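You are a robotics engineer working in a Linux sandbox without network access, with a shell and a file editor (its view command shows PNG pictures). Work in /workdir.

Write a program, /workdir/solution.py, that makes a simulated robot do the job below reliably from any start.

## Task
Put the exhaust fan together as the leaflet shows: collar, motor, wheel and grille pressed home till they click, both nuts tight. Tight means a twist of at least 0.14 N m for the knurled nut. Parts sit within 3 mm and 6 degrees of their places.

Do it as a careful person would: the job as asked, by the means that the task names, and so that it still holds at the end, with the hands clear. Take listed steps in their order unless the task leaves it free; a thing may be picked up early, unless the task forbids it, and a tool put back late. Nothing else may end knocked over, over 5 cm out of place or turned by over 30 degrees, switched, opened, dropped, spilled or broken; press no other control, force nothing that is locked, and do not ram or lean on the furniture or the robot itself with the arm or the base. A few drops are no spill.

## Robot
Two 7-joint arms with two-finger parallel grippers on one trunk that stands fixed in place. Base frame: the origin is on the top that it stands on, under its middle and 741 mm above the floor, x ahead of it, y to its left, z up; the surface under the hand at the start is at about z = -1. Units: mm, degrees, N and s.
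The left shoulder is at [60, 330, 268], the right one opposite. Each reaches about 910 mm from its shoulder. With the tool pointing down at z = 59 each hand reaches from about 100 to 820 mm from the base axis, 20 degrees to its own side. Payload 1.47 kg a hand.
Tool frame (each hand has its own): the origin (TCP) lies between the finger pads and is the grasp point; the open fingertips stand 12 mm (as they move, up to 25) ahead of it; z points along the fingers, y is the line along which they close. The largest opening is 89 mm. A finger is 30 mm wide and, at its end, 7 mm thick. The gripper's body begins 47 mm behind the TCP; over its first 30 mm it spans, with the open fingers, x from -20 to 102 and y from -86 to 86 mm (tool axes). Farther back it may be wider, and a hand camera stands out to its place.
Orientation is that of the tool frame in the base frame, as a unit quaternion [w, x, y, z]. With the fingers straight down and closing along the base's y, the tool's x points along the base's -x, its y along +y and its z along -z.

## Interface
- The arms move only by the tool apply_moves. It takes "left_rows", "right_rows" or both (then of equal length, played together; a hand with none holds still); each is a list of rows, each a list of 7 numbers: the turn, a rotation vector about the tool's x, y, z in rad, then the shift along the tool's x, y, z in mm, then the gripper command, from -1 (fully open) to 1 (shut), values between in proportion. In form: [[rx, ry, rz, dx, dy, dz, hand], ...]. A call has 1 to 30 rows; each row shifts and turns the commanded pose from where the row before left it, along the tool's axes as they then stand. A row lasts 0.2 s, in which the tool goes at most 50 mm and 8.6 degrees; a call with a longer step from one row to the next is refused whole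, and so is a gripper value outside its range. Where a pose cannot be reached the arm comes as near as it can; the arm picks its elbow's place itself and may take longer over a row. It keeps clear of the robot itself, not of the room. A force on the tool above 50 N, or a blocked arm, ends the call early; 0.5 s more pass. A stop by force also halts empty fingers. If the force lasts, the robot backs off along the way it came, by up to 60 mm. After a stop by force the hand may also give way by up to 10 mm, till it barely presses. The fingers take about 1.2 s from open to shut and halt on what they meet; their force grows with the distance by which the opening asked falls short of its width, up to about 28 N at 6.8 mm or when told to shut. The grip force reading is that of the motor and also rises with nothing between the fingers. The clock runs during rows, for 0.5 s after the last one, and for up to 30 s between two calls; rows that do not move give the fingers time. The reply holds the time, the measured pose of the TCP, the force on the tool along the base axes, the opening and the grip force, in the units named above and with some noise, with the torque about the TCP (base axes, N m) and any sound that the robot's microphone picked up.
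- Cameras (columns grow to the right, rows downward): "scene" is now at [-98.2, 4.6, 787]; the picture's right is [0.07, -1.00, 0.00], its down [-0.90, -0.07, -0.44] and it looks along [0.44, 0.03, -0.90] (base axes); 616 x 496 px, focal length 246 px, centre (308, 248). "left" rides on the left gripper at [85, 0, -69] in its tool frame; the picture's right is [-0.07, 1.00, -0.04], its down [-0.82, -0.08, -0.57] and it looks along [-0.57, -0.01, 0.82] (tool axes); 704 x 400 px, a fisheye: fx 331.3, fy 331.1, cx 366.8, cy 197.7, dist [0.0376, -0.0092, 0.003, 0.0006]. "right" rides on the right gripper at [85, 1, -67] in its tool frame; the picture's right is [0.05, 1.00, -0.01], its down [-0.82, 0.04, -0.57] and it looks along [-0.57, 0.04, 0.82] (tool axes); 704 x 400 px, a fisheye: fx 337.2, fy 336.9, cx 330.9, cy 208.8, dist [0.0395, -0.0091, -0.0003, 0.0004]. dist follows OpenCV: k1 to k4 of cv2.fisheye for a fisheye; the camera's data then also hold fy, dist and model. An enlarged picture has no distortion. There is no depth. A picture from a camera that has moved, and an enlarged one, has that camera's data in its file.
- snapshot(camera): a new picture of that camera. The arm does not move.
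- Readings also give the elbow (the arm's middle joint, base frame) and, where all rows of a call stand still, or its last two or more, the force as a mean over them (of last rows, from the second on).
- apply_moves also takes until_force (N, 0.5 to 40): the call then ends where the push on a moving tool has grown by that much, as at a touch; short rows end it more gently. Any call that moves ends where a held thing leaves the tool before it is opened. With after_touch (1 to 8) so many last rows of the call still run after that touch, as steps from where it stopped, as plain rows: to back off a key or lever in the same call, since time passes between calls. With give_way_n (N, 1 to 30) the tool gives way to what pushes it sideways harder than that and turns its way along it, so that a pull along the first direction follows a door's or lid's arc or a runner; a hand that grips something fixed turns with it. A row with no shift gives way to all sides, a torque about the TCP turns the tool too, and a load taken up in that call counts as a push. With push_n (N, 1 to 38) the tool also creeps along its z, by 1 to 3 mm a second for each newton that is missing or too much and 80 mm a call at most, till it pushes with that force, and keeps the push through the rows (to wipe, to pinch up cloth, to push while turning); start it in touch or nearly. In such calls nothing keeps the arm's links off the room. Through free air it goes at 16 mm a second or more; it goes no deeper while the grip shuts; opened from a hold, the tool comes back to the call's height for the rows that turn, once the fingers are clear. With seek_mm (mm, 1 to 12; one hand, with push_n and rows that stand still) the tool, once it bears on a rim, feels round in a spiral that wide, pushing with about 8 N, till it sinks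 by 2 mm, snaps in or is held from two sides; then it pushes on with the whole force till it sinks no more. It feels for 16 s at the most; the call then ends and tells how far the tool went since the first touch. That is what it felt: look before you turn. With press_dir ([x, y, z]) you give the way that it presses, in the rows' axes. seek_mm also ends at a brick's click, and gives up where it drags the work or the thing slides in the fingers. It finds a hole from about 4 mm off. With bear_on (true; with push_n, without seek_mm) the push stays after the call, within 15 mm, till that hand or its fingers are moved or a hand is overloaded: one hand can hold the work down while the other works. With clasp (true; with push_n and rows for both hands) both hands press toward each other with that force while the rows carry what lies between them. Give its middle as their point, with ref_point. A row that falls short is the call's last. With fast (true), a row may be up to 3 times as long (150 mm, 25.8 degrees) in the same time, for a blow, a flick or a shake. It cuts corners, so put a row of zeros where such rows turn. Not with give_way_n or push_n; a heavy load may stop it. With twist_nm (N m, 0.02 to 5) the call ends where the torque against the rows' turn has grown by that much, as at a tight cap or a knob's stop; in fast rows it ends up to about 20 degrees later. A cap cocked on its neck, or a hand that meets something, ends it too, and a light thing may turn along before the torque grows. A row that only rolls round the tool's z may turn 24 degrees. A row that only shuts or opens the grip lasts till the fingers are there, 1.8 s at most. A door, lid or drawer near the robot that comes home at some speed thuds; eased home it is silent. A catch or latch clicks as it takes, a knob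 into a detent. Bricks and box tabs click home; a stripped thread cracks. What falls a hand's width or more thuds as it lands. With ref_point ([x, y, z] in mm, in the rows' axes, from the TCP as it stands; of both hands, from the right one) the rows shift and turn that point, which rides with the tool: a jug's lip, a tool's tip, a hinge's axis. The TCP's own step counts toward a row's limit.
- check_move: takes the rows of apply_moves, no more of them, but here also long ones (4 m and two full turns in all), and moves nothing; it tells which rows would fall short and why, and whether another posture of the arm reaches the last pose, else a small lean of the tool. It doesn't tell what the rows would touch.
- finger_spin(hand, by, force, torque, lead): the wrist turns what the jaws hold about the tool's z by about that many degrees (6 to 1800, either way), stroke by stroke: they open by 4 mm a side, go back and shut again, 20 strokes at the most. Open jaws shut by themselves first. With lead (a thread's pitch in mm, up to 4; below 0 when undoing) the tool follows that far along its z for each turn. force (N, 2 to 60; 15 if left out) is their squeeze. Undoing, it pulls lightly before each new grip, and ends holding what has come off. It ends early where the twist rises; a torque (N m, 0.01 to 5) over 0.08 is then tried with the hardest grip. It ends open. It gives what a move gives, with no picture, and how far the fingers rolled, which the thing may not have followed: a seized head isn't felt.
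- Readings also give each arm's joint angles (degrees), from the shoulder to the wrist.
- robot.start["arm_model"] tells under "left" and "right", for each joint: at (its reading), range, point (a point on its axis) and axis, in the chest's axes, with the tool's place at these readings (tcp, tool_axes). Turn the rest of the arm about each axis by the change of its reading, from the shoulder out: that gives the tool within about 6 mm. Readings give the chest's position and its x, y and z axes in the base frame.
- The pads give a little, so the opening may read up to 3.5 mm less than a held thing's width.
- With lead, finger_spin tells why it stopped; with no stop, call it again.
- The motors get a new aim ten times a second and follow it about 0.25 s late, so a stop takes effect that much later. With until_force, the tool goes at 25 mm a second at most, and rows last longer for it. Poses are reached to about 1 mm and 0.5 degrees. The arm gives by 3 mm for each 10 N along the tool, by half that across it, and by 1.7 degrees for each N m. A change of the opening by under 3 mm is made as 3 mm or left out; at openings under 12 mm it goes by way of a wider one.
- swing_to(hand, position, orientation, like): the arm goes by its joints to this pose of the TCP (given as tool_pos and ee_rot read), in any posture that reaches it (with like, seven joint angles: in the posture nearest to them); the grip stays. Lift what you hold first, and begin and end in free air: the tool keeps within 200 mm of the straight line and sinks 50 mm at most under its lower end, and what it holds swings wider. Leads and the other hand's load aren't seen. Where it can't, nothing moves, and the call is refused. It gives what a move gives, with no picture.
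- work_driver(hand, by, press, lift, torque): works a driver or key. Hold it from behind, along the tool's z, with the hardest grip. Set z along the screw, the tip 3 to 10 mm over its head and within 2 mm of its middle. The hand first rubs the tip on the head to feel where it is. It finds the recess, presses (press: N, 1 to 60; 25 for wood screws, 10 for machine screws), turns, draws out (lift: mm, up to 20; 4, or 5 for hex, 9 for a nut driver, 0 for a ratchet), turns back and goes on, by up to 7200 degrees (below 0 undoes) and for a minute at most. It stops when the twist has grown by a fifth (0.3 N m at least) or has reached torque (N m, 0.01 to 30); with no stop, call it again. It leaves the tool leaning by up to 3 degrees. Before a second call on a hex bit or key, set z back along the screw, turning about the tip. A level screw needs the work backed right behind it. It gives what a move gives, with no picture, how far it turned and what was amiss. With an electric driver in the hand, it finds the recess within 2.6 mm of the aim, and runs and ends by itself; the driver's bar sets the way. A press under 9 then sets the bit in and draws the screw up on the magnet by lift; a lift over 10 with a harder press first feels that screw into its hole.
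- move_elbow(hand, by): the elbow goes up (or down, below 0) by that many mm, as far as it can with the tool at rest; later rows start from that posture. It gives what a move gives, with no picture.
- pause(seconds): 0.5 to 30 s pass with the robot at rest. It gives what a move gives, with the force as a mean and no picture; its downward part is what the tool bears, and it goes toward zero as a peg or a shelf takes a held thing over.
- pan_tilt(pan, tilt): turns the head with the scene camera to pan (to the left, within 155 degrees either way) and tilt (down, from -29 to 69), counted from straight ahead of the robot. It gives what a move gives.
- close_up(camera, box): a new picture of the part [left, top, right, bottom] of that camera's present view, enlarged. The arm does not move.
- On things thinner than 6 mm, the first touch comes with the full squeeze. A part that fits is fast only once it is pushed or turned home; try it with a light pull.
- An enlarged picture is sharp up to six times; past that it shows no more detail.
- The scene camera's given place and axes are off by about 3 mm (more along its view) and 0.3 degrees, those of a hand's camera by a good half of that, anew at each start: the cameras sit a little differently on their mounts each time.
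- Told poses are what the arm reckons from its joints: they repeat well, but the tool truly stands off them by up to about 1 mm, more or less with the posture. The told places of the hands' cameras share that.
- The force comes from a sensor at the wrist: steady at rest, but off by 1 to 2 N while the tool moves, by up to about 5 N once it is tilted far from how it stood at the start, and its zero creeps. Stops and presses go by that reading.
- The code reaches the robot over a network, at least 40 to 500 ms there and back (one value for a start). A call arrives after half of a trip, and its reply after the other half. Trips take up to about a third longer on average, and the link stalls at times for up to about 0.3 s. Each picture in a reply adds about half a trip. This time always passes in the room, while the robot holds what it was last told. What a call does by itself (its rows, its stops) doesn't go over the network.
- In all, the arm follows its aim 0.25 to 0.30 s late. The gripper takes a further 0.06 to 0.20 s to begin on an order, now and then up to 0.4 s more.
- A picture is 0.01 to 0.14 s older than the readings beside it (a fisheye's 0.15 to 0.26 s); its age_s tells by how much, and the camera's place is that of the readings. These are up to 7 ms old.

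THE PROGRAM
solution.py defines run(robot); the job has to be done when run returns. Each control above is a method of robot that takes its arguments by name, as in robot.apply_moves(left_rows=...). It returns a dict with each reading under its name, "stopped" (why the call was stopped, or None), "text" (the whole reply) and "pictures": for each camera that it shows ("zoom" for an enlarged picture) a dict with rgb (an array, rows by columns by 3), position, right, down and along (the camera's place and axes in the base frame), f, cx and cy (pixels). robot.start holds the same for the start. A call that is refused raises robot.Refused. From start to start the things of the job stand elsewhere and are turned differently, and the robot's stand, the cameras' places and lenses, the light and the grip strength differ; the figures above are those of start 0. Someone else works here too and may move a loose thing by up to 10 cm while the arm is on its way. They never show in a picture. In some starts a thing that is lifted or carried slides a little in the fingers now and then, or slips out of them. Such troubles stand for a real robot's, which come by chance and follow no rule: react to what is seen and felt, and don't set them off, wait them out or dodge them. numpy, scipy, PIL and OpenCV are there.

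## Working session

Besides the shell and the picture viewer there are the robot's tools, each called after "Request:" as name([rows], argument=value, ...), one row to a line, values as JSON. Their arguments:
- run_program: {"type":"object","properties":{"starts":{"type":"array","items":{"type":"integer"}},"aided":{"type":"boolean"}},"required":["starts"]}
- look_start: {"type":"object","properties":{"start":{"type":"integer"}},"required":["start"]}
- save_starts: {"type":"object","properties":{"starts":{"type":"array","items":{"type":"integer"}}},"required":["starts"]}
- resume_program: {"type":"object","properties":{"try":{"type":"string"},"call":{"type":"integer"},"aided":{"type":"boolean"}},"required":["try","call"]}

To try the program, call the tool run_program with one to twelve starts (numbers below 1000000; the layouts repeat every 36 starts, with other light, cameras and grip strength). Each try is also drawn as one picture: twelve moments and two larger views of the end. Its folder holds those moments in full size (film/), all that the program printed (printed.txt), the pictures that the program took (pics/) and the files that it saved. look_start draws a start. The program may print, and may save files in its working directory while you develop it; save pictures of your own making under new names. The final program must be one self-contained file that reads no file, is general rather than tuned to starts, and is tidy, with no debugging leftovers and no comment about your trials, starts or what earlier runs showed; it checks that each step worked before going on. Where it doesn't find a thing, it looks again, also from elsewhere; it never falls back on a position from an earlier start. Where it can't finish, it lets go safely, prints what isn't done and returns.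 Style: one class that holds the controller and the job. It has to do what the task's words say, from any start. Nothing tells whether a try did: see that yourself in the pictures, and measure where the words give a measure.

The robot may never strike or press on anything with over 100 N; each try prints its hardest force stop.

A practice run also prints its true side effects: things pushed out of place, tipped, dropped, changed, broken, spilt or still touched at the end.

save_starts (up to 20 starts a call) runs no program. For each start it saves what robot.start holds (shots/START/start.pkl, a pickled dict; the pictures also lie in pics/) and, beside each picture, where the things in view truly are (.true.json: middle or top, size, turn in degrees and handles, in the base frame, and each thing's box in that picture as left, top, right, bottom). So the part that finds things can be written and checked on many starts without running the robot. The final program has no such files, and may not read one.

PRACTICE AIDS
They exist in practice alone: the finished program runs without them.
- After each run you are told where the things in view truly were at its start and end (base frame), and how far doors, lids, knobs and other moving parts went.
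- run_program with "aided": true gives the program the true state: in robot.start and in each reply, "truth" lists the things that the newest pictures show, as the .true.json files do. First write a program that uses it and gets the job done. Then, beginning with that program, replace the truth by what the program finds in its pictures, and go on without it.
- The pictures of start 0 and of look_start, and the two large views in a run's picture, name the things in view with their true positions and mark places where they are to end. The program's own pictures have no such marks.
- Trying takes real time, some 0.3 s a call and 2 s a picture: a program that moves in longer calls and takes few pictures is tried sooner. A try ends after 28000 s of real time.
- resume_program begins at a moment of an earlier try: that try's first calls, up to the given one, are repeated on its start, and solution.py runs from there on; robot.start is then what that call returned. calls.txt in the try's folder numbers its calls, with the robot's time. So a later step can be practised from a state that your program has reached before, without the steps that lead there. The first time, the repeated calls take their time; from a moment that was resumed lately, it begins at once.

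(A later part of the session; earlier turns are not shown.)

Request:
run_program(starts=[145,138,146,147,148,149,150,151,152,153,154,155])

```text
start 145: the program ran to its end; ended at 1550 s after 445 calls; force stops 0; side effects: none; picture: runs/046_start145/film.png
truly, at the start (base frame, mm): fan housing middle [244.0, -39.0, 49.0], turned -122.0 degrees; damper flap middle [330.0, -383.0, 47.0], turned -68.0 degrees; inlet plate middle [484.0, -287.0, 7.0], turned -159.0 degrees; duct collar middle [289.0, -268.0, 29.0], turned 89.0 degrees; fan motor middle [478.0, 203.0, 23.0], turned 138.0 degrees; blower wheel middle [198.0, 283.0, 18.0], turned -95.0 degrees; knurled nut middle [79.0, -77.0, 4.0], turned -87.0 degrees; knurled nut middle [107.0, -227.0, 4.0], turned -110.0 degrees; fan grille middle [481.0, 425.0, 23.0], turned 82.0 degrees; leaflet middle [667.0, 47.0, 128.0], turned -81.0 degrees; slotted block middle [330.0, -384.0, 13.0], turned -68.0 degrees
truly, at the end (base frame, mm): fan housing middle [244.0, -39.0, 49.0], turned -122.0 degrees; damper flap middle [330.0, -383.0, 47.0], turned -68.0 degrees; inlet plate middle [484.0, -287.0, 7.0], turned -159.0 degrees; duct collar middle [340.0, 162.0, 29.0], turned -120.0 degrees; fan motor middle [478.0, 203.0, 23.0], turned 138.0 degrees; blower wheel middle [198.0, 283.0, 18.0], turned -95.0 degrees; knurled nut middle [79.0, -77.0, 4.0], turned -87.0 degrees; knurled nut middle [107.0, -227.0, 4.0], turned -110.0 degrees; fan grille middle [481.0, 425.0, 23.0], turned 82.0 degrees
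Trying again, as the collar is not in hand.
Trying again, as the collar is not in hand.
Trying again, as the collar is not in hand.
Trying again, as the collar is not in hand.
Trying again, as the collar is not in hand.
Trying again, as the collar is not in hand.
Stopped, as the collar could not be fitted. Not done: collar, flap, motor, wheel, plate, nut 1, nut 2, grille.

start 138: the program ran to its end; ended at 987 s after 440 calls; force stops 0; side effects: none; picture: runs/046_start138/film.png
truly, at the start (base frame, mm): fan housing middle [389.0, 53.0, 50.0], turned -118.0 degrees; damper flap middle [229.0, -201.0, 49.0], turned -51.0 degrees; inlet plate middle [478.0, -252.0, 8.0], turned 152.0 degrees; duct collar middle [323.0, 512.0, 31.0], turned -146.0 degrees; fan motor middle [283.0, 316.0, 25.0], turned -87.0 degrees; blower wheel middle [47.0, -161.0, 20.0], turned 14.0 degrees; knurled nut middle [123.0, -63.0, 5.0], turned -26.0 degrees; knurled nut middle [200.0, 87.0, 5.0], turned 131.0 degrees; fan grille middle [463.0, 330.0, 25.0], turned 174.0 degrees; leaflet middle [695.0, 79.0, 129.0], turned -93.0 degrees; slotted block middle [230.0, -202.0, 15.0], turned -51.0 degrees
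truly, at the end (base frame, mm): fan housing middle [390.0, 52.0, 50.0], turned -118.0 degrees; damper flap middle [336.0, -47.0, 56.0], turned -118.0 degrees; inlet plate middle [392.0, 57.0, 103.0], turned 62.0 degrees; duct collar middle [331.0, -58.0, 50.0], turned -118.0 degrees; fan motor middle [392.0, 56.0, 29.0], turned -147.0 degrees; blower wheel middle [392.0, 56.0, 58.0], turned -59.0 degrees; knurled nut middle [355.0, -14.0, 102.0], turned -7.0 degrees; knurled nut middle [429.0, 126.0, 102.0], turned 117.0 degrees; fan grille middle [392.0, 56.0, 114.0], turned 152.0 degrees
The fan is assembled.

start 146: the program ran to its end; ended at 967 s after 450 calls; force stops 0; side effects: none; picture: runs/046_start146/film.png
truly, at the start (base frame, mm): fan housing middle [237.0, 80.0, 45.0], turned -93.0 degrees; damper flap middle [252.0, -325.0, 43.0], turned -115.0 degrees; inlet plate middle [397.0, -397.0, 3.0], turned 167.0 degrees; duct collar middle [366.0, -149.0, 25.0], turned -97.0 degrees; fan motor middle [118.0, 237.0, 19.0], turned -177.0 degrees; blower wheel middle [208.0, 370.0, 14.0], turned 9.0 degrees; knurled nut middle [173.0, -140.0, 0.0], turned 47.0 degrees; knurled nut middle [34.0, 105.0, 0.0], turned -13.0 degrees; fan grille middle [405.0, 329.0, 19.0], turned -81.0 degrees; leaflet middle [606.0, -18.0, 124.0], turned -89.0 degrees; slotted block middle [252.0, -326.0, 9.0], turned -115.0 degrees
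truly, at the end (base frame, mm): fan housing middle [233.0, 37.0, 45.0], turned -93.0 degrees; damper flap middle [228.0, -75.0, 51.0], turned -93.0 degrees; inlet plate middle [233.0, 41.0, 98.0], turned 87.0 degrees; duct collar middle [227.0, -89.0, 45.0], turned -93.0 degrees; fan motor middle [234.0, 41.0, 24.0], turned -60.0 degrees; blower wheel middle [234.0, 41.0, 53.0], turned -54.0 degrees; knurled nut middle [237.0, 120.0, 97.0], turned 145.0 degrees; knurled nut middle [230.0, -38.0, 97.0], turned -176.0 degrees; fan grille middle [234.0, 41.0, 109.0], turned -93.0 degrees
Trying again, as the right arm was stopped on its way.
The fan is assembled.

start 147: the program ran to its end; ended at 941 s after 441 calls; force stops 0; side effects: none; picture: runs/046_start147/film.png
truly, at the start (base frame, mm): fan housing middle [174.0, 97.0, 45.0], turned 80.0 degrees; damper flap middle [255.0, -284.0, 44.0], turned -72.0 degrees; inlet plate middle [527.0, -207.0, 3.0], turned 128.0 degrees; duct collar middle [55.0, 473.0, 26.0], turned 68.0 degrees; fan motor middle [311.0, 338.0, 20.0], turned -50.0 degrees; blower wheel middle [171.0, -142.0, 15.0], turned 170.0 degrees; knurled nut middle [348.0, 57.0, 0.0], turned 5.0 degrees; knurled nut middle [399.0, 190.0, 0.0], turned 48.0 degrees; fan grille middle [288.0, 566.0, 20.0], turned 75.0 degrees; leaflet middle [609.0, 242.0, 125.0], turned -87.0 degrees
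truly, at the end (base frame, mm): fan housing middle [206.0, 90.0, 45.0], turned 81.0 degrees; damper flap middle [222.0, 200.0, 51.0], turned -99.0 degrees; inlet plate middle [205.0, 86.0, 98.0], turned 82.0 degrees; duct collar middle [225.0, 214.0, 45.0], turned 81.0 degrees; fan motor middle [205.0, 85.0, 24.0], turned -73.0 degrees; blower wheel middle [205.0, 85.0, 53.0], turned 55.0 degrees; knurled nut middle [217.0, 163.0, 97.0], turned 6.0 degrees; knurled nut middle [194.0, 7.0, 97.0], turned 79.0 degrees; fan grille middle [205.0, 85.0, 109.0], turned -8.0 degrees
The fan is assembled.

start 148: the program ran to its end; ended at 959 s after 441 calls; force stops 0; side effects: none; picture: runs/046_start148/film.png
truly, at the start (base frame, mm): fan housing middle [271.0, 55.0, 44.0], turned 6.0 degrees; damper flap middle [221.0, -374.0, 43.0], turned -84.0 degrees; inlet plate middle [466.0, -188.0, 2.0], turned 10.0 degrees; duct collar middle [66.0, 201.0, 25.0], turned 119.0 degrees; fan motor middle [494.0, 152.0, 19.0], turned 75.0 degrees; blower wheel middle [512.0, 15.0, 14.0], turned -109.0 degrees; knurled nut middle [255.0, -258.0, -1.0], turned 152.0 degrees; knurled nut middle [277.0, -97.0, -1.0], turned -126.0 degrees; fan grille middle [336.0, 322.0, 19.0], turned -91.0 degrees; leaflet middle [686.0, 57.0, 123.0], turned -85.0 degrees; slotted block middle [221.0, -376.0, 9.0], turned -84.0 degrees
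truly, at the end (base frame, mm): fan housing middle [271.0, 55.0, 44.0], turned 5.0 degrees; damper flap middle [384.0, 66.0, 50.0], turned 6.0 degrees; inlet plate middle [267.0, 55.0, 97.0], turned 6.0 degrees; duct collar middle [395.0, 67.0, 44.0], turned 5.0 degrees; fan motor middle [266.0, 55.0, 23.0], turned 37.0 degrees; blower wheel middle [266.0, 55.0, 52.0], turned -133.0 degrees; knurled nut middle [188.0, 48.0, 96.0], turned -168.0 degrees; fan grille middle [267.0, 55.0, 108.0], turned -175.0 degrees
Trying again, as the collar is no longer where it was.
The fan is assembled.

start 149: the program ran to its end; ended at 894 s after 400 calls; force stops 0; side effects: none; picture: runs/046_start149/film.png
truly, at the start (base frame, mm): fan housing middle [364.0, 34.0, 44.0], turned 178.0 degrees; damper flap middle [235.0, -311.0, 43.0], turned -88.0 degrees; inlet plate middle [427.0, -252.0, 2.0], turned -90.0 degrees; duct collar middle [320.0, 482.0, 25.0], turned 72.0 degrees; fan motor middle [241.0, 225.0, 19.0], turned -109.0 degrees; blower wheel middle [205.0, -105.0, 14.0], turned 126.0 degrees; knurled nut middle [145.0, -246.0, -1.0], turned 14.0 degrees; knurled nut middle [159.0, 17.0, -1.0], turned 24.0 degrees; fan grille middle [458.0, 253.0, 19.0], turned -108.0 degrees; slotted block middle [235.0, -313.0, 9.0], turned -88.0 degrees; leaflet middle [652.0, -14.0, 124.0], turned -93.0 degrees
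truly, at the end (base frame, mm): fan housing middle [364.0, 36.0, 44.0], turned 178.0 degrees; damper flap middle [251.0, 39.0, 50.0], turned 178.0 degrees; inlet plate middle [369.0, 36.0, 97.0], turned -2.0 degrees; duct collar middle [239.0, 40.0, 44.0], turned 178.0 degrees; fan motor middle [368.0, 36.0, 23.0], turned 160.0 degrees; blower wheel middle [368.0, 36.0, 52.0], turned -161.0 degrees; knurled nut middle [289.0, 38.0, 96.0], turned -100.0 degrees; knurled nut middle [447.0, 33.0, 96.0], turned 118.0 degrees; fan grille middle [368.0, 36.0, 108.0], turned 178.0 degrees
The fan is assembled.

start 150: the program ran to its end; ended at 929 s after 405 calls; force stops 0; side effects: none; picture: runs/046_start150/film.png
truly, at the start (base frame, mm): fan housing middle [275.0, -98.0, 53.0], turned -89.0 degrees; damper flap middle [213.0, -586.0, 51.0], turned -110.0 degrees; inlet plate middle [486.0, -493.0, 11.0], turned -109.0 degrees; duct collar middle [447.0, -190.0, 33.0], turned -11.0 degrees; fan motor middle [67.0, -117.0, 27.0], turned -40.0 degrees; blower wheel middle [-43.0, 170.0, 22.0], turned 11.0 degrees; knurled nut middle [44.0, -189.0, 8.0], turned 22.0 degrees; knurled nut middle [372.0, -333.0, 8.0], turned -177.0 degrees; fan grille middle [295.0, 183.0, 27.0], turned 92.0 degrees; leaflet middle [614.0, -133.0, 132.0], turned -81.0 degrees; slotted block middle [213.0, -587.0, 17.0], turned -110.0 degrees
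truly, at the end (base frame, mm): fan housing middle [274.0, -96.0, 53.0], turned -89.0 degrees; damper flap middle [276.0, -208.0, 59.0], turned -88.0 degrees; inlet plate middle [274.0, -91.0, 106.0], turned -89.0 degrees; duct collar middle [277.0, -221.0, 53.0], turned -88.0 degrees; knurled nut middle [276.0, -171.0, 105.0], turned -125.0 degrees; fan grille middle [274.0, -92.0, 117.0], turned 1.0 degrees
Trying again, as the flap is not in its guide.
The fan is assembled.

start 151: the program ran to its end; ended at 1179 s after 454 calls; force stops 0; side effects: none; picture: runs/046_start151/film.png
truly, at the start (base frame, mm): fan housing middle [553.0, 114.0, 52.0], turned 0.0 degrees; damper flap middle [136.0, 215.0, 50.0], turned -152.0 degrees; inlet plate middle [234.0, -91.0, 10.0], turned 174.0 degrees; duct collar middle [289.0, 242.0, 32.0], turned 117.0 degrees; fan motor middle [656.0, -57.0, 26.0], turned 11.0 degrees; blower wheel middle [801.0, 205.0, 21.0], turned 117.0 degrees; knurled nut middle [399.0, 276.0, 7.0], turned 110.0 degrees; knurled nut middle [510.0, 246.0, 7.0], turned 52.0 degrees; fan grille middle [874.0, -10.0, 26.0], turned 84.0 degrees; leaflet middle [569.0, -272.0, 131.0], turned -174.0 degrees; slotted block middle [135.0, 215.0, 16.0], turned -152.0 degrees
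truly, at the end (base frame, mm): fan housing middle [553.0, 114.0, 52.0], turned 0.0 degrees; damper flap middle [667.0, 113.0, 57.0], turned 180.0 degrees; inlet plate middle [550.0, 114.0, 105.0], turned 180.0 degrees; duct collar middle [679.0, 113.0, 51.0], turned 0.0 degrees; fan motor middle [549.0, 114.0, 30.0], turned 86.0 degrees; blower wheel middle [549.0, 114.0, 59.0], turned 102.0 degrees; knurled nut middle [628.0, 113.0, 104.0], turned 60.0 degrees; knurled nut middle [470.0, 114.0, 104.0], turned -82.0 degrees; fan grille middle [549.0, 114.0, 117.0], turned 180.0 degrees
Trying again, as the flap slipped out of the fingers.
Trying again, as the flap slipped out of the fingers.
The fan is assembled.

start 152: the program ran to its end; ended at 1106 s after 463 calls; force stops 0; side effects: none; picture: runs/046_start152/film.png
truly, at the start (base frame, mm): fan housing middle [346.0, 180.0, 44.0], turned -98.0 degrees; damper flap middle [163.0, -163.0, 43.0], turned -88.0 degrees; inlet plate middle [454.0, -140.0, 2.0], turned 64.0 degrees; duct collar middle [158.0, -25.0, 25.0], turned -147.0 degrees; fan motor middle [246.0, 341.0, 19.0], turned -76.0 degrees; blower wheel middle [164.0, 616.0, 14.0], turned -139.0 degrees; knurled nut middle [205.0, 127.0, -1.0], turned 95.0 degrees; knurled nut middle [157.0, 193.0, -1.0], turned -119.0 degrees; fan grille middle [430.0, 452.0, 19.0], turned 178.0 degrees; leaflet middle [668.0, 183.0, 123.0], turned -94.0 degrees
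truly, at the end (base frame, mm): fan housing middle [346.0, 177.0, 44.0], turned -98.0 degrees; damper flap middle [330.0, 65.0, 50.0], turned 81.0 degrees; inlet plate middle [347.0, 180.0, 97.0], turned 81.0 degrees; duct collar middle [328.0, 53.0, 44.0], turned -99.0 degrees; fan motor middle [347.0, 181.0, 23.0], turned -145.0 degrees; blower wheel middle [347.0, 181.0, 52.0], turned 111.0 degrees; knurled nut middle [358.0, 259.0, 96.0], turned 66.0 degrees; knurled nut middle [335.0, 103.0, 96.0], turned -8.0 degrees; fan grille middle [347.0, 181.0, 108.0], turned 171.0 degrees
Trying again, as the collar sits askew in the fingers.
Trying again, as the collar sits askew in the fingers.
Trying again, as the plate slipped out of the fingers.
The fan is assembled.

start 153: the program ran to its end; ended at 1089 s after 471 calls; force stops 0; side effects: none; picture: runs/046_start153/film.png
truly, at the start (base frame, mm): fan housing middle [525.0, -31.0, 44.0], turned 7.0 degrees; damper flap middle [219.0, 150.0, 43.0], turned 170.0 degrees; inlet plate middle [306.0, -103.0, 2.0], turned -166.0 degrees; duct collar middle [909.0, 87.0, 25.0], turned -69.0 degrees; fan motor middle [766.0, 165.0, 19.0], turned 145.0 degrees; blower wheel middle [490.0, 172.0, 14.0], turned -32.0 degrees; knurled nut middle [308.0, 86.0, -1.0], turned 109.0 degrees; knurled nut middle [723.0, 231.0, -1.0], turned -175.0 degrees; fan grille middle [891.0, -192.0, 19.0], turned -10.0 degrees; leaflet middle [539.0, -300.0, 123.0], turned -177.0 degrees; slotted block middle [218.0, 150.0, 9.0], turned 170.0 degrees
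truly, at the end (base frame, mm): fan housing middle [524.0, -30.0, 44.0], turned 7.0 degrees; damper flap middle [637.0, -16.0, 50.0], turned -173.0 degrees; inlet plate middle [520.0, -29.0, 97.0], turned -173.0 degrees; duct collar middle [649.0, -14.0, 44.0], turned 7.0 degrees; fan motor middle [520.0, -30.0, 23.0], turned 167.0 degrees; blower wheel middle [520.0, -30.0, 52.0], turned -41.0 degrees; knurled nut middle [442.0, -40.0, 96.0], turned -144.0 degrees; knurled nut middle [599.0, -21.0, 96.0], turned 174.0 degrees; fan grille middle [520.0, -30.0, 108.0], turned 97.0 degrees
Trying again, as the nut 1 slipped out of the fingers.
Trying again, as the nut 1 lies another way round.
The fan is assembled.

start 154: the program ran to its end; ended at 1007 s after 416 calls; force stops 0; side effects: none; picture: runs/046_start154/film.png
truly, at the start (base frame, mm): fan housing middle [180.0, 54.0, 51.0], turned 91.0 degrees; damper flap middle [309.0, -299.0, 50.0], turned -119.0 degrees; inlet plate middle [489.0, -353.0, 9.0], turned 174.0 degrees; duct collar middle [94.0, -195.0, 32.0], turned 95.0 degrees; fan motor middle [420.0, 137.0, 26.0], turned -165.0 degrees; blower wheel middle [268.0, 304.0, 21.0], turned -81.0 degrees; knurled nut middle [319.0, -158.0, 6.0], turned 65.0 degrees; knurled nut middle [224.0, -179.0, 6.0], turned 58.0 degrees; fan grille middle [476.0, 306.0, 26.0], turned -2.0 degrees; slotted block middle [309.0, -300.0, 16.0], turned -119.0 degrees; leaflet middle [685.0, 2.0, 130.0], turned -96.0 degrees
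truly, at the end (base frame, mm): fan housing middle [181.0, 56.0, 51.0], turned 92.0 degrees; damper flap middle [176.0, 169.0, 57.0], turned -88.0 degrees; inlet plate middle [181.0, 52.0, 104.0], turned 92.0 degrees; duct collar middle [176.0, 181.0, 51.0], turned 92.0 degrees; fan motor middle [181.0, 51.0, 30.0], turned -118.0 degrees; blower wheel middle [181.0, 51.0, 59.0], turned -154.0 degrees; knurled nut middle [178.0, 130.0, 103.0], turned 93.0 degrees; knurled nut middle [183.0, -28.0, 103.0], turned 52.0 degrees; fan grille middle [181.0, 51.0, 115.0], turned 2.0 degrees
The fan is assembled.

start 155: the program ran to its end; ended at 1010 s after 434 calls; force stops 0; side effects: none; picture: runs/046_start155/film.png
truly, at the start (base frame, mm): fan housing middle [263.0, 16.0, 45.0], turned 119.0 degrees; damper flap middle [268.0, -437.0, 44.0], turned -108.0 degrees; inlet plate middle [365.0, -249.0, 3.0], turned 80.0 degrees; duct collar middle [145.0, -196.0, 26.0], turned 65.0 degrees; fan motor middle [125.0, 220.0, 20.0], turned 138.0 degrees; blower wheel middle [215.0, 426.0, 15.0], turned 26.0 degrees; knurled nut middle [173.0, -304.0, 0.0], turned -17.0 degrees; knurled nut middle [410.0, -90.0, 0.0], turned 28.0 degrees; fan grille middle [503.0, 367.0, 20.0], turned 47.0 degrees; leaflet middle [653.0, -40.0, 124.0], turned -87.0 degrees; slotted block middle [267.0, -438.0, 10.0], turned -108.0 degrees
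truly, at the end (base frame, mm): fan housing middle [263.0, 19.0, 45.0], turned 118.0 degrees; damper flap middle [209.0, 119.0, 51.0], turned -62.0 degrees; inlet plate middle [265.0, 15.0, 98.0], turned 118.0 degrees; duct collar middle [204.0, 129.0, 45.0], turned 118.0 degrees; fan motor middle [264.0, 15.0, 24.0], turned -163.0 degrees; blower wheel middle [264.0, 15.0, 53.0], turned 24.0 degrees; knurled nut middle [302.0, -55.0, 97.0], turned 21.0 degrees; fan grille middle [264.0, 15.0, 109.0], turned 28.0 degrees
The fan is assembled.
```

```bash
cd /workdir && ./lg 046_start145 170 | grep -v "search\|cpu" | head -50; ls runs/046_start145/*.pkl
```

```text
 trim 0.8717578485866252 [-0.57 2.21 2.12 -0.08 -0.01 0.05]
 trim 0.836200092169556 [-1.87 0.83 2.16 -0.05 0.01 -0. ]
== state 8 collar_0
 measure housing 0.76/1.00 [246.35 -35.03 -4.79] d [0.09 4.32 0.22 0.01 0.02 0.05] o001_housing.jpg
 PLAN collar left 77.8 (41, np.int64(0)) 12.0 True
 measure collar 0.84/1.00 [ 288.1 -318.04 -4.79] d [ 0.02 3.75 -2.61 0.12 -0.03 0. ] o002_collar.jpg
 load collar 0.74/0.97 [364.99 204.96 45.25] d [ 0.05 -0.37 0.13 -0.09 0.05 0.32] o003_collar.jpg
40 105.3 apply l [336.0,155.3,28.2] F[0.1,-0.4,0.2] w78.0/27.7 uf3 TOUCH
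 PLAN collar right 77.8 (40, np.int64(0)) 11.6 True
 measure collar 0.69/1.00 [363.65 204.48 -4.77] d [ 0.02 0.69 0.74 -0.16 0.01 0. ] o004_collar.jpg
 load collar 0.61/0.97 [364.28 205.41 45.39] d [ 0.09 0.42 -0.76 0.18 -0.13 0.21] o005_collar.jpg
54 156.6 apply r [336.9,156.0,29.1] F[0.1,-0.4,0.6] w78.0/26.9 uf3 TOUCH
 PLAN collar right 77.8 (40, np.int64(0)) 11.6 True
 measure collar 0.69/1.00 [365.05 205.25 -4.77] d [ 0.03 -0.13 -0.62 -0.2 0.01 0. ] o006_collar.jpg
 load collar 0.61/0.94 [363.87 203.6 44.73] d [-0.1 0.19 1.44 0.05 0.03 0.01] o007_collar.jpg
66 201.1 apply r [337.3,158.0,29.1] F[-0.5,-0.1,-0.8] w78.0/27.8 uf3 TOUCH
 PLAN collar right 77.8 (40, np.int64(0)) 11.6 True
 measure collar 0.67/1.00 [364.8 205.23 -4.73] d [ 0.06 0.07 -0.48 -0.26 0. 0. ] o008_collar.jpg
 load collar 0.62/0.97 [364.45 204.78 45.05] d [-0.09 -0.19 0.1 -0.05 0.05 -0.01] o009_collar.jpg
78 249.2 apply r [336.5,156.4,28.9] F[-0.6,0.2,-0.3] w78.0/26.8 uf3 TOUCH
 PLAN collar right 77.8 (40, np.int64(0)) 11.6 True
 measure collar 0.68/1.00 [364.63 204.66 -4.77] d [ 0.02 -0.07 0.1 -0.35 0.01 0. ] o010_collar.jpg
 load collar 0.61/0.98 [364. 204.17 44.8 ] d [-0.48 0.23 0.42 0.09 -0.02 -0.09] o011_collar.jpg
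90 296.2 apply r [337.3,157.7,29.3] F[-0.6,0.0,0.1] w78.0/27.3 uf3 TOUCH
 TROUBLE the collar is not in hand
== state 93 collar_1
 PLAN collar right 77.8 (40, np.int64(0)) 11.6 True
 measure collar 0.67/1.00 [365.06 205.84 -4.74] d [ 0.05 0.15 -1.13 -0.32 -0. 0. ] o012_collar.jpg
 load collar 0.60/0.97 [364.45 205.11 44.98] d [-0.4 0.28 -0.09 0.01 0.34 -0.06] o013_collar.jpg
112 361.2 apply r [336.9,156.0,28.5] F[-0.5,0.3,0.4] w78.0/27.1 uf3 TOUCH
 PLAN collar right 77.8 (40, np.int64(0)) 11.6 True
 measure collar 0.68/1.00 [364.48 204.7 -4.77] d [0.02 0.08 0.14 0.17 0.01 0. ] o014_collar.jpg
 load collar 0.60/0.97 [364.69 205.23 45.7 ] d [ 0.07 0.08 0.22 0.03 0.12 -0.02] o015_collar.jpg
124 408.4 apply r [336.2,156.4,28.5] F[-1.2,-0.6,-0.4] w78.0/27.8 uf3 TOUCH
 PLAN collar right 77.8 (40, np.int64(0)) 11.6 True
 measure collar 0.68/1.00 [364.05 205.03 -4.74] d [0.06 0.62 0.07 0.01 0.01 0. ] o016_collar.jpg
 load collar 0.62/0.97 [364.8 205.48 45.81] d [ 0.13 0.11 -0.41 0.04 0.05 0.03] o017_collar.jpg
136 454.7 apply r [336.1,155.9,28.7] F[-0.7,-0.1,0.9] w78.0/27.6 uf3 TOUCH
 PLAN collar right 77.8 (40, np.int64(0)) 11.6 True
 measure collar 0.68/1.00 [364.14 204.63 -4.75] d [ 0.04 0.34 0.38 -0.08 0. 0. ] o018_collar.jpg
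 load collar 0.60/0.97 [364.86 204.81 44.97] d [-0.12 0.42 0.16 0.13 -0.12 0.02] o019_collar.jpg
148 500.6 apply r [336.9,157.2,29.0] F[-0.6,0.0,-0.9] w78.0/27.3 uf3 TOUCH
 PLAN collar right 77.8 (40, np.int64(0)) 11.6 True
 measure collar 0.69/1.00 [364.48 205.38 -4.76] d [ 0.03 0.41 -0.45 -0.16 0. 0. ] o020_collar.jpg
 load collar 0.59/0.94 [364.56 204.83 45.93] d [ 0.64 -0.04 0.3 -0.05 -0.14 0. ] o021_collar.jpg
160 546.4 apply r [336.7,156.9,28.5] F[-1.2,-0.4,0.2] w78.0/27.5 uf3 TOUCH
 TROUBLE the collar is not in hand
== state 163 collar_2
 PLAN collar right 77.8 (40, np.int64(0)) 11.6 True
 measure collar 0.69/1.00 [364.73 205.16 -4.76] d [ 0.03 0.1 -0.38 -0.12 0. 0. ] o022_collar.jpg
runs/046_start145/state_008_collar_0.pkl
runs/046_start145/state_093_collar_1.pkl
runs/046_start145/state_163_collar_2.pkl
runs/046_start145/state_233_collar_3.pkl
runs/046_start145/state_303_collar_4.pkl
runs/046_start145/state_373_collar_5.pkl
```

```bash
cd /workdir && for s in 146 150 152; do echo "--- $s"; ./lg 046_start$s 190 | grep -v "search\|cpu" | grep -B7 -A1 "TROUBLE" | head -42; done; ./lg 046_start150 | grep "REL\|snap"; cat src/d_arm.py
```

```text
--- 146
 REL plate 0 [-1.08 0.04 -0.3 0.06 -0.02 0.15]
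== state 267 nut 1_0
 PLAN nut 1 right 23 (13, np.int64(7)) 4.8 False
 RAISED in swing_to swing_to was refused: it found no way there; nothing moved 440.2 [318.8 40.3 240.5] None
 RAISED in swing_to swing_to was refused: it found no way there; nothing moved 441.4 [182.4 100.5 161.2] None
 RAISED in swing_to swing_to was refused: it found no way there; nothing moved 442.4 [103.1 104.7 125. ] None
281 444.1 apply r [28.0,89.6,95.5] F[0.2,0.1,0.0] w20.5/0.0 right hand out of reach, approached as far as the arm can: row 5 (row 5: the arm would meet the robot's body; short by 5.0 mm and 
 TROUBLE the right arm was stopped on its way
== state 282 nut 1_1
--- 150
 load flap 0.79/0.80 [ 278.33 -210.74 118.14] d [-0.15 -0.65 -0.12 -0.8 0.14 0.02] o012_flap.jpg
 measure housing 0.75/0.76 [275. -92.91 0.12] d [-0.13 -0.02 0.06 -0.02 0. -0.01] o013_housing.jpg
 load flap 0.79/0.80 [ 277.23 -211.02 94.46] d [ 0.05 0.14 -0.47 -0.08 0.04 0.04] o014_flap.jpg
92 176.3 apply r [278.7,-210.5,124.2] F[0.3,0.2,0.1] w8.1/27.9 {'until_force': 3.5}
 left [ 0.65 -0.43 11.83 -0.1 0.01 0.38]
 measure housing 0.77/0.70 [275.16 -93.08 0.16] d [ 0.16 0.16 0.04 -0.02 0. 0.07] o015_housing.jpg
 measure flap 0.79/0.75 [ 284.08 -209.05 21.61] d [ 0.78 -6.26 -4.27 -2.83 -0.19 0.09] o016_flap.jpg
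 TROUBLE the flap is not in its guide
== state 98 flap_1
--- 152
 PLAN collar left 77.8 (39, np.int64(0)) 6.8 True
 measure collar 0.67/1.00 [200.34 1.67 -9.12] d [-0.06 -3.47 -0.72 -0.41 0.03 -0.01] o002_collar.jpg
 load collar 0.62/1.00 [381.09 743.13 40.35] d [-0.33 -0.03 -0.07 -0.06 0.11 -0.01] o003_collar.jpg
34 91.1 apply l [353.1,696.3,24.1] F[-0.2,-0.5,1.4] w78.0/27.3 uf3 TOUCH
 PLAN collar left 77.8 (43, np.int64(0)) 6.0 False
 measure collar 0.64/0.98 [380.8 743.9 -9.08] d [-0.03 0.37 -0.34 -0.12 0. -0. ] o004_collar.jpg
 load collar 0.26/0.90 [332.12 86.91 108.53] d [-1.95 0.12 0.05 0.01 0.23 0.02] o005_collar.jpg
 TROUBLE the collar sits askew in the fingers
== state 50 collar_1
 load collar 0.25/0.90 [332.24 86.95 108.72] d [-2.11 0.21 0.14 0.02 0.61 0.03] o006_collar.jpg
 TROUBLE the collar sits askew in the fingers
 load collar 0.33/0.95 [161.27 49.48 45.8 ] d [-32.61 -0.07 4.67 -0.08 7.1 -0.03] o007_collar.jpg
--
 measure housing 0.71/0.77 [345.75 180.44 -9.15] d [ 0. 0.02 -0.17 -0.02 -0.02 -0.02] o040_housing.jpg
 measure wheel 0.77/0.98 [345.7 180.85 28.79] d [-0.34 0.17 -0.05 0.08 0.04 -0.02] o041_wheel.jpg
 REL wheel -0.2 [-0.36 0.14 -0.05 0.11 0.03 0. ]
== state 257 plate_0
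 PLAN plate left 13.4 (6, np.int64(0)) 0.5 False
 measure plate 0.79/0.96 [ 453.35 -140.76 -9.12] d [-4.02 -0.93 0.03 0.01 0.04 -0.25] o042_plate.jpg
 RAISED in apply_moves the plate slipped out of the fingers 492.1 [ 453.4 -140.6 79.8] the held thing left the tool; the commanded pose is now the measured one
 TROUBLE the plate slipped out of the fingers
== state 273 plate_1
62 132.9 apply r [278.0,-207.7,104.7] F[-2.42,-1.06,22.75] w0.0/19.1 {'push_n': 24, 'give_way_n': 2} heard: snap
 REL collar 0.2 [-0.02 0.13 0.29 0.12 -0.26 0.15]
 REL flap 0.6 [ 0.59 -0.1 1.95 -0.18 0.16 -0.23]
166 280.1 apply l [275.1,-92.9,83.6] F[-1.0,2.92,28.37] w0.0/21.9 {'push_n': 30, 'give_way_n': 2} heard: snap
 REL motor 0.7 [-0.93 -0.09 3.57 -0.08 -0.12 0. ]
215 356.0 apply l [275.6,-93.2,107.7] F[-1.14,3.34,22.34] w0.0/22.3 {'push_n': 24, 'give_way_n': 2} heard: snap
 REL wheel 0.3 [ 0.22 -0.2 0.07 0.02 -0.02 0. ]
 REL plate 0 [-0.46 -0.14 -1.13 -0.14 0.09 -0.3 ]
 REL nut 1 1.2 [-0.18 0.21 1.18 -0.01 -0.09 -0. ]
 REL nut 2 0 [-0.11 0.1 -0.77 -0.01 0.02 0. ]
398 919.3 apply r [273.0,-91.4,169.0] F[-1.14,-1.7,22.3] w0.0/21.8 {'push_n': 24, 'give_way_n': 2} heard: snap
 REL grille -1.1 [ 1.42 -0.9 -0.39 0.17 -0.16 -0.83]


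# ---------------------------------------------------------------- the robot's body

FULL_OPENING = 89.0
TUCKED = np.array([0, -25, 0, 66, 0, 139, 0])


def fingertip(width):
    """How far the fingertips stand ahead of the TCP at this opening."""
    return np.sqrt(55.0 ** 2 - (width / 2 - 9.0) ** 2) - 30.0


def finger_solids(width):
    tip, inner = fingertip(width), width / 2
    return [solid for s in SIDES for solid in (
        box(15, (s * inner, s * (inner + 7)), (tip - 7.4, tip)),
        box(15, (s * inner, s * (inner + 12.7)), (tip - 38, tip - 7.4)))]


def palm_solids(width):
    """The finger joints, the gripper's body and the camera on its bracket."""
    tip, inner = fingertip(width), width / 2
    return [box(21, 42, (-77, -47)), box(38, 52, (-150, -77)), box((66, 104), 20, (-100, -50)),
            box((38, 95), 12, (-150, -100))] + [solid for s in SIDES for solid in (
                box(15, (s * inner, s * (inner + 25)), (tip - 52, tip - 38)),
                box(17, (s * (inner + 12), s * max(inner + 42, 58)), (-95, tip - 52)))]


@functools.cache
def hand_balls(width):
    """Points all over the hand and their radii."""
    fingers = np.r_[skin_points(finger_solids(width), 16), creases(finger_solids(width), 5)[0]]
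    palm = skin_points(palm_solids(width), 26)
    return np.r_[fingers, palm], np.r_[np.zeros(len(fingers)), np.full(len(palm), 6.0)]


# The outline of the open fingers, as a hand's camera sees it.
FINGER_OUTLINE = shape([line for s in SIDES for line in (
    box((-14.35, -14.35), (44.45 * s, 44.45 * s), (-23.6, 7.4)), box((-11.4, 13.3), (44.45 * s, 44.45 * s), (10.4, 10.4)),
    box((17.3, 17.3), (46.5 * s, 50.6 * s), (10.9, 10.9)), box((17.3, 17.3), (50.6 * s, 50.6 * s), (-6.6, 10.4)))], 0.5)

# Where a handle may lie on the pads, as (off their middle, behind their tips), the firmest first.
PAD_SPOTS = [(0, 14), (0, 11), (5, 11), (-5, 11), (0, 8), (6, 8), (-6, 8), (7, 5), (-7, 5), (0, 3.8),
             (10, 7), (-10, 7), (10, 4), (-10, 4), (13, 5), (-13, 5), (13, 2.5), (-13, 2.5)]
STEEPEST = 64
# Tool poses at which the lowest edge of the shut fingertips is at the origin.
TOUCHES = np.array([turn('z', yaw) @ turn('y', 180 + pitch) @ turn('x', roll)
                    @ shift(12 * np.sign(pitch), -3 * np.sign(roll), -fingertip(0))
                    for yaw in range(0, 360, 30) for pitch in (0, -12, 12, -25, 25, -40, 40) for roll in (0, -12, 12)])


@functools.cache
def grips(name):
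    """The ways to grip a part, leaving out those that differ by a likeness; each with its tool poses in the part's frame."""
    found, part = [], [(shape_of(name).hull, np.eye(4))]
    for place in HANDLES[name.split()[0]]:
        opening = min(round(place.width + 14), FULL_OPENING)
        hand = np.r_[hand_balls(opening)[0], creases(finger_solids(place.width + 5) + palm_solids(opening)[:1], 3)[0]]
        for frame, pitch in itertools.product(place.frames, range(0, 360, 15)):
            tools = np.array([frame @ turn('y', pitch) @ shift(x, 0, z - fingertip(place.width)) for x, z in PAD_SPOTS])
            free = clearance(part, carried(tools, hand), 1.9 + 3 * (hand[:, 2] < -45), 1.0) > 0
            if free.any():
                found.append(SimpleNamespace(tools=tools[free], costs=place.cost + (np.flatnonzero(free) / 12) ** 3,
                                             width=place.width, opening=opening))
    return found


def holds(name, pose):
    """The ways to grip a part from above where it lies, with the fingers clear of what it lies on.

    Each grip is given with its firmest pad spot; for a part that lies upside down, with its three firmest.
    """
    part, found = shape_of(name), []
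    floor, count = apply(pose, part.points)[:, 2].min(), 3 if lean(pose[:3, 2]) > 160 else 1
    for (kind, grip), angle in itertools.product(enumerate(grips(name)), range(0, 360, part.repeat or 15)):
        lying, tools = pose @ turn('z', angle % 180), turn('z', angle - angle % 180) @ grip.tools
        first = lying @ tools[0]
        if lean(-first[:3, 2]) < STEEPEST and (abs(first[2, 1]) < 0.14 or part.repeat and abs(first[2, 1]) < 0.75):
            for spot in np.flatnonzero(lowest_tips(lying @ tools, grip.width) > floor + 1.5)[:count]:
                found.append(SimpleNamespace(name=name, kind=(kind, spot), tool=tools[spot], width=grip.width,
                                             opening=grip.opening, cost=grip.costs[spot], pose=lying))
    return found


def can_rest(hold, rest):
    """Whether a part that is held so can be set down in that way of lying."""
    tool = rest @ hold.tool
    return lean(-tool[:3, 2]) < STEEPEST and abs(tool[2, 1]) < 0.2 and lowest_tips(tool[None], hold.width)[0] > -5


def slides_off(hold, direction):
    """Whether the open hand can leave the part in a direction that is given in the part's frame."""
    points = apply(hold.tool, hand_balls(hold.opening)[0]) + np.arange(9, 80, 9)[:, None, None] * direction
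    return clearance([(shape_of(hold.name).hull, np.eye(4))], points, enough=1.0).min() > 0.5


def lowest_tips(tools, width):
    corners = np.array([(15 * a, (width / 2 + 10) * b, fingertip(width)) for a in SIDES for b in SIDES])
    return carried(tools, corners)[..., 2].min(1)


def limb(start, end, radius):
    """A cylinder from one point to another, as (solids, pose)."""
    length = norm(end - start)
    pose = shift(*start) @ turn('z', heading(end - start)) @ turn('y', lean((end - start) / length))
    return [tube(radius, (-0.7 * radius, length + 0.7 * radius))], pose


def make_arm(model, chest):
    tool = shift(*model['tcp'])
    tool[:3, :3] = Rotation.from_matrix(np.transpose(model['tool_axes'])).as_matrix()
    axes = np.array(model['axis']) @ chest[:3, :3].T
    low, high = np.array(model['range']).T
    points = apply(chest, model['point'])
    return SimpleNamespace(at=np.array(model['at']), points=points, axes=axes / norm(axes)[:, None],
                           tool=chest @ tool, low=low, high=high, shoulder=points[0], sense=np.sign(axes[0, 2]), turned=0.0)


def forward(arm, angles):
    """Tool poses, joint points and joint axes for rows of joint angles."""
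    moved = np.tile(np.eye(4), (len(angles), 1, 1))
    points, axes = [], []
    for point, axis, change in zip(arm.points, arm.axes, np.radians(angles - arm.at).T):
        points.append(moved[:, :3, :3] @ point + moved[:, :3, 3])
        axes.append(moved[:, :3, :3] @ axis)
        twist = np.zeros((4, 4))
        twist[:3, :3] = [[0, -axis[2], axis[1]], [axis[2], 0, -axis[0]], [-axis[1], axis[0], 0]]
        twist[:3, 3] = -twist[:3, :3] @ point
        moved = moved @ (np.eye(4) + np.sin(change)[:, None, None] * twist
                         + (1 - np.cos(change))[:, None, None] * (twist @ twist))
    return moved @ arm.tool, np.stack(points, 1), np.stack(axes, 1)


def elbow_up(arm, poses):
    """First guesses of joint angles: the arm in an upright plane through the wrist, turned there the shorter way round."""
    reach = poses[:, :3, 3] - 247 * poses[:, :3, 2] - arm.shoulder
    bearing = heading(reach.T)
    yaw = np.degrees(np.arctan2(poses[:, 1, 0] + poses[:, 0, 1], poses[:, 0, 0] - poses[:, 1, 1]))
    turned = arm.turned + wrap(arm.sense * bearing - arm.turned)
    turned = np.where(np.abs(turned) > 230, wrap(turned), turned)
    angles = np.tile([0.0, -10, 0, 120, 0, 70, 0], (len(poses), 1))
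    angles[:, 0], angles[:, 6] = np.clip(turned, -152, 152), arm.sense * wrap(bearing - yaw)
    angles[:, 2] = turned - angles[:, 0]
    return angles


def solve(arm, poses, start=None):
    """Joint angles for tool poses, near the given ones, and which of the poses they reach."""
    poses = np.asarray(poses)
    angles = elbow_up(arm, poses) if start is None else np.array(np.broadcast_to(start, (len(poses), 7)), float)
    low, high = np.maximum(arm.low + 3, [-180, -100, -180, 30, -180, -180, -180]), arm.high - 3
    ease = np.array([1, 1, 0.25, 1, 1, 1, 1])
    busy = np.arange(len(poses))
    for _ in range(45):
        tools, points, axes = forward(arm, angles[busy])
        miss = np.c_[(poses[busy, :3, 3] - tools[:, :3, 3]) / 300,
                     Rotation.from_matrix(poses[busy, :3, :3] @ tools[:, :3, :3].transpose(0, 2, 1)).as_rotvec()]
        effect = np.concatenate([np.cross(axes, tools[:, None, :3, 3] - points) / 300, axes], 2) * ease[:, None]
        left = np.abs(miss).max(1) > 5e-4
        busy, miss, effect = busy[left], miss[left], effect[left]
        if not len(busy):
            break
        change = ease * (effect @ np.linalg.solve(effect.transpose(0, 2, 1) @ effect + 5e-4 * np.eye(6),
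                                                  miss[..., None]))[..., 0]
        change *= np.minimum(1, 0.35 / np.abs(change).max(1, keepdims=True))
        angles[busy] = np.clip(angles[busy] + np.degrees(change), low, high)
    return angles, ~np.isin(np.arange(len(poses)), busy)


def strain(arm, angles):
    """A cost for postures that are near a joint's end, near full stretch or twisted."""
    room = np.minimum(angles - arm.low, arm.high - angles)
    near_end = (np.maximum(0, 1 - room / [25, 25, 25, 14, 25, 25, 35]) ** 2).sum(-1)
    return (6 * near_end + 3 * np.maximum(0, 1 - (angles[..., 3] - 28) / 30) ** 2
            + (angles[..., 2] / 60) ** 2 + 0.3 * (angles[..., 6] / 175) ** 2)


def length(start, end):
    """About how far the arm sweeps from one posture to another."""
    return norm((end - start) * [8, 8, 8, 7, 4, 4, 2])


def wander(start, goal, home, free):
    """A way between two postures, found by growing random trees from both; None where they do not meet."""
    trees, random, models = ([[start]], [[goal]]), np.random.default_rng(0), np.array([start, goal, home, TUCKED])

    def grow(tree, target, steps):
        way = tree[np.argmin(length(np.array([way[-1] for way in tree]), target))]
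        for posture in np.linspace(way[-1], target, int(length(way[-1], target) / 130) + 2)[1:steps + 1]:
            if not free(way[-1], posture):
                break
            tree.append(way := [*way, posture])
        return way

    for count in range(600):
        target = random.dirichlet([0.4] * 4) @ models + random.normal(size=7) * [20, 6, 6, 6, 6, 6, 60]
        target[0] = random.uniform(*np.sort(models[:2, 0]) + [-30, 30])
        one = grow(trees[count % 2], np.clip(target, -170, 170), 3)
        two = grow(trees[1 - count % 2], one[-1], 40)
        if length(one[-1], two[-1]) < 1:
            way, short = (one + two[-2::-1])[::1 - count % 2 * 2], [start]
            while len(way) > 1:
                way = way[next(i for i in range(len(way) - 1, 0, -1) if i == 1 or free(way[0], way[i])):]
                short.append(way[0])
            return short
    return None


def skeleton(arm, postures):
    """The arm's links as (start, end, radius), from the shoulder to the wrist, for rows of joint angles."""
    _, points, axes = forward(arm, postures)
    shoulder, _, upper, elbow, wrist, _, flange = points.transpose(1, 0, 2)
    _, inward, up, across, fore, hinge, out = arm.sense * axes.transpose(1, 0, 2)
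    chain = [(shoulder, 54), (shoulder + 68 * inward, 52), (shoulder + 68 * inward + 90 * up, 52),
             (shoulder + 150 * up, 52), (upper, 52), (elbow, 50), (elbow - 68 * across, 48),
             (wrist - 280 * fore - 68 * across, 46), (wrist - 200 * fore, 44), (wrist - 60 * fore, 46),
             (wrist + 45 * hinge, 46), (wrist - 45 * hinge, 46), (flange - 97 * out, 42), (flange, 42)]
    return [(start, end, radius) for (start, radius), (end, _) in zip(chain, chain[1:])]


def arm_balls(links):
    """Balls along the links, and their radii."""
    shares = np.linspace(0.25, 1, 4)[:, None]
    return (np.concatenate([a[:, None] + shares * (b - a)[:, None] for a, b, _ in links], 1),
            np.repeat([radius for _, _, radius in links], len(shares)))


def carried(tools, points):
    """Where points of the tool frame lie at each of the tool poses."""
    return points @ tools[:, :3, :3].transpose(0, 2, 1) + tools[:, None, :3, 3]


def clearance(bodies, points, radii=0.0, enough=60.0):
    """The least gap between each row of balls and the bodies; gaps beyond enough count as enough."""
    radii = np.broadcast_to(radii, points.shape[:-1])
    middles = points.mean(1)
    spans = (norm(points - middles[:, None]) + radii).max(1)
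    least = np.full(len(points), enough)
    for solids, pose in bodies:
        back = inverse(pose)
        low, high = np.min([s.low for s in solids], 0), np.max([s.high for s in solids], 0)
        local = apply(back, middles)
        rows = norm(local - np.clip(local, low, high)) < spans + least
        if rows.any():
            local = apply(back, points[rows])
            gaps = norm(local - np.clip(local, low, high)) - radii[rows]
            near = gaps <= np.maximum(least[rows, None], 0)
            gaps[near] = distance(solids, local[near]) - radii[rows][near]
            least[rows] = np.minimum(least[rows], gaps.min(1))
    return least


MAST = [([tube(55, (-10, 62)), box((-118, 66), 20, (84, 104)), tube(36, (62, 84))], np.eye(4)),
        limb(np.array([-14.0, 0, 100]), np.array([-148.0, 0, 730]), 18)]
ARM_BASE = [box(75, 75, (-15, 0)), tube(63, (0, 15)), tube(48, (0, 230)), box((-115, 0), 28, (0, 70))]
```

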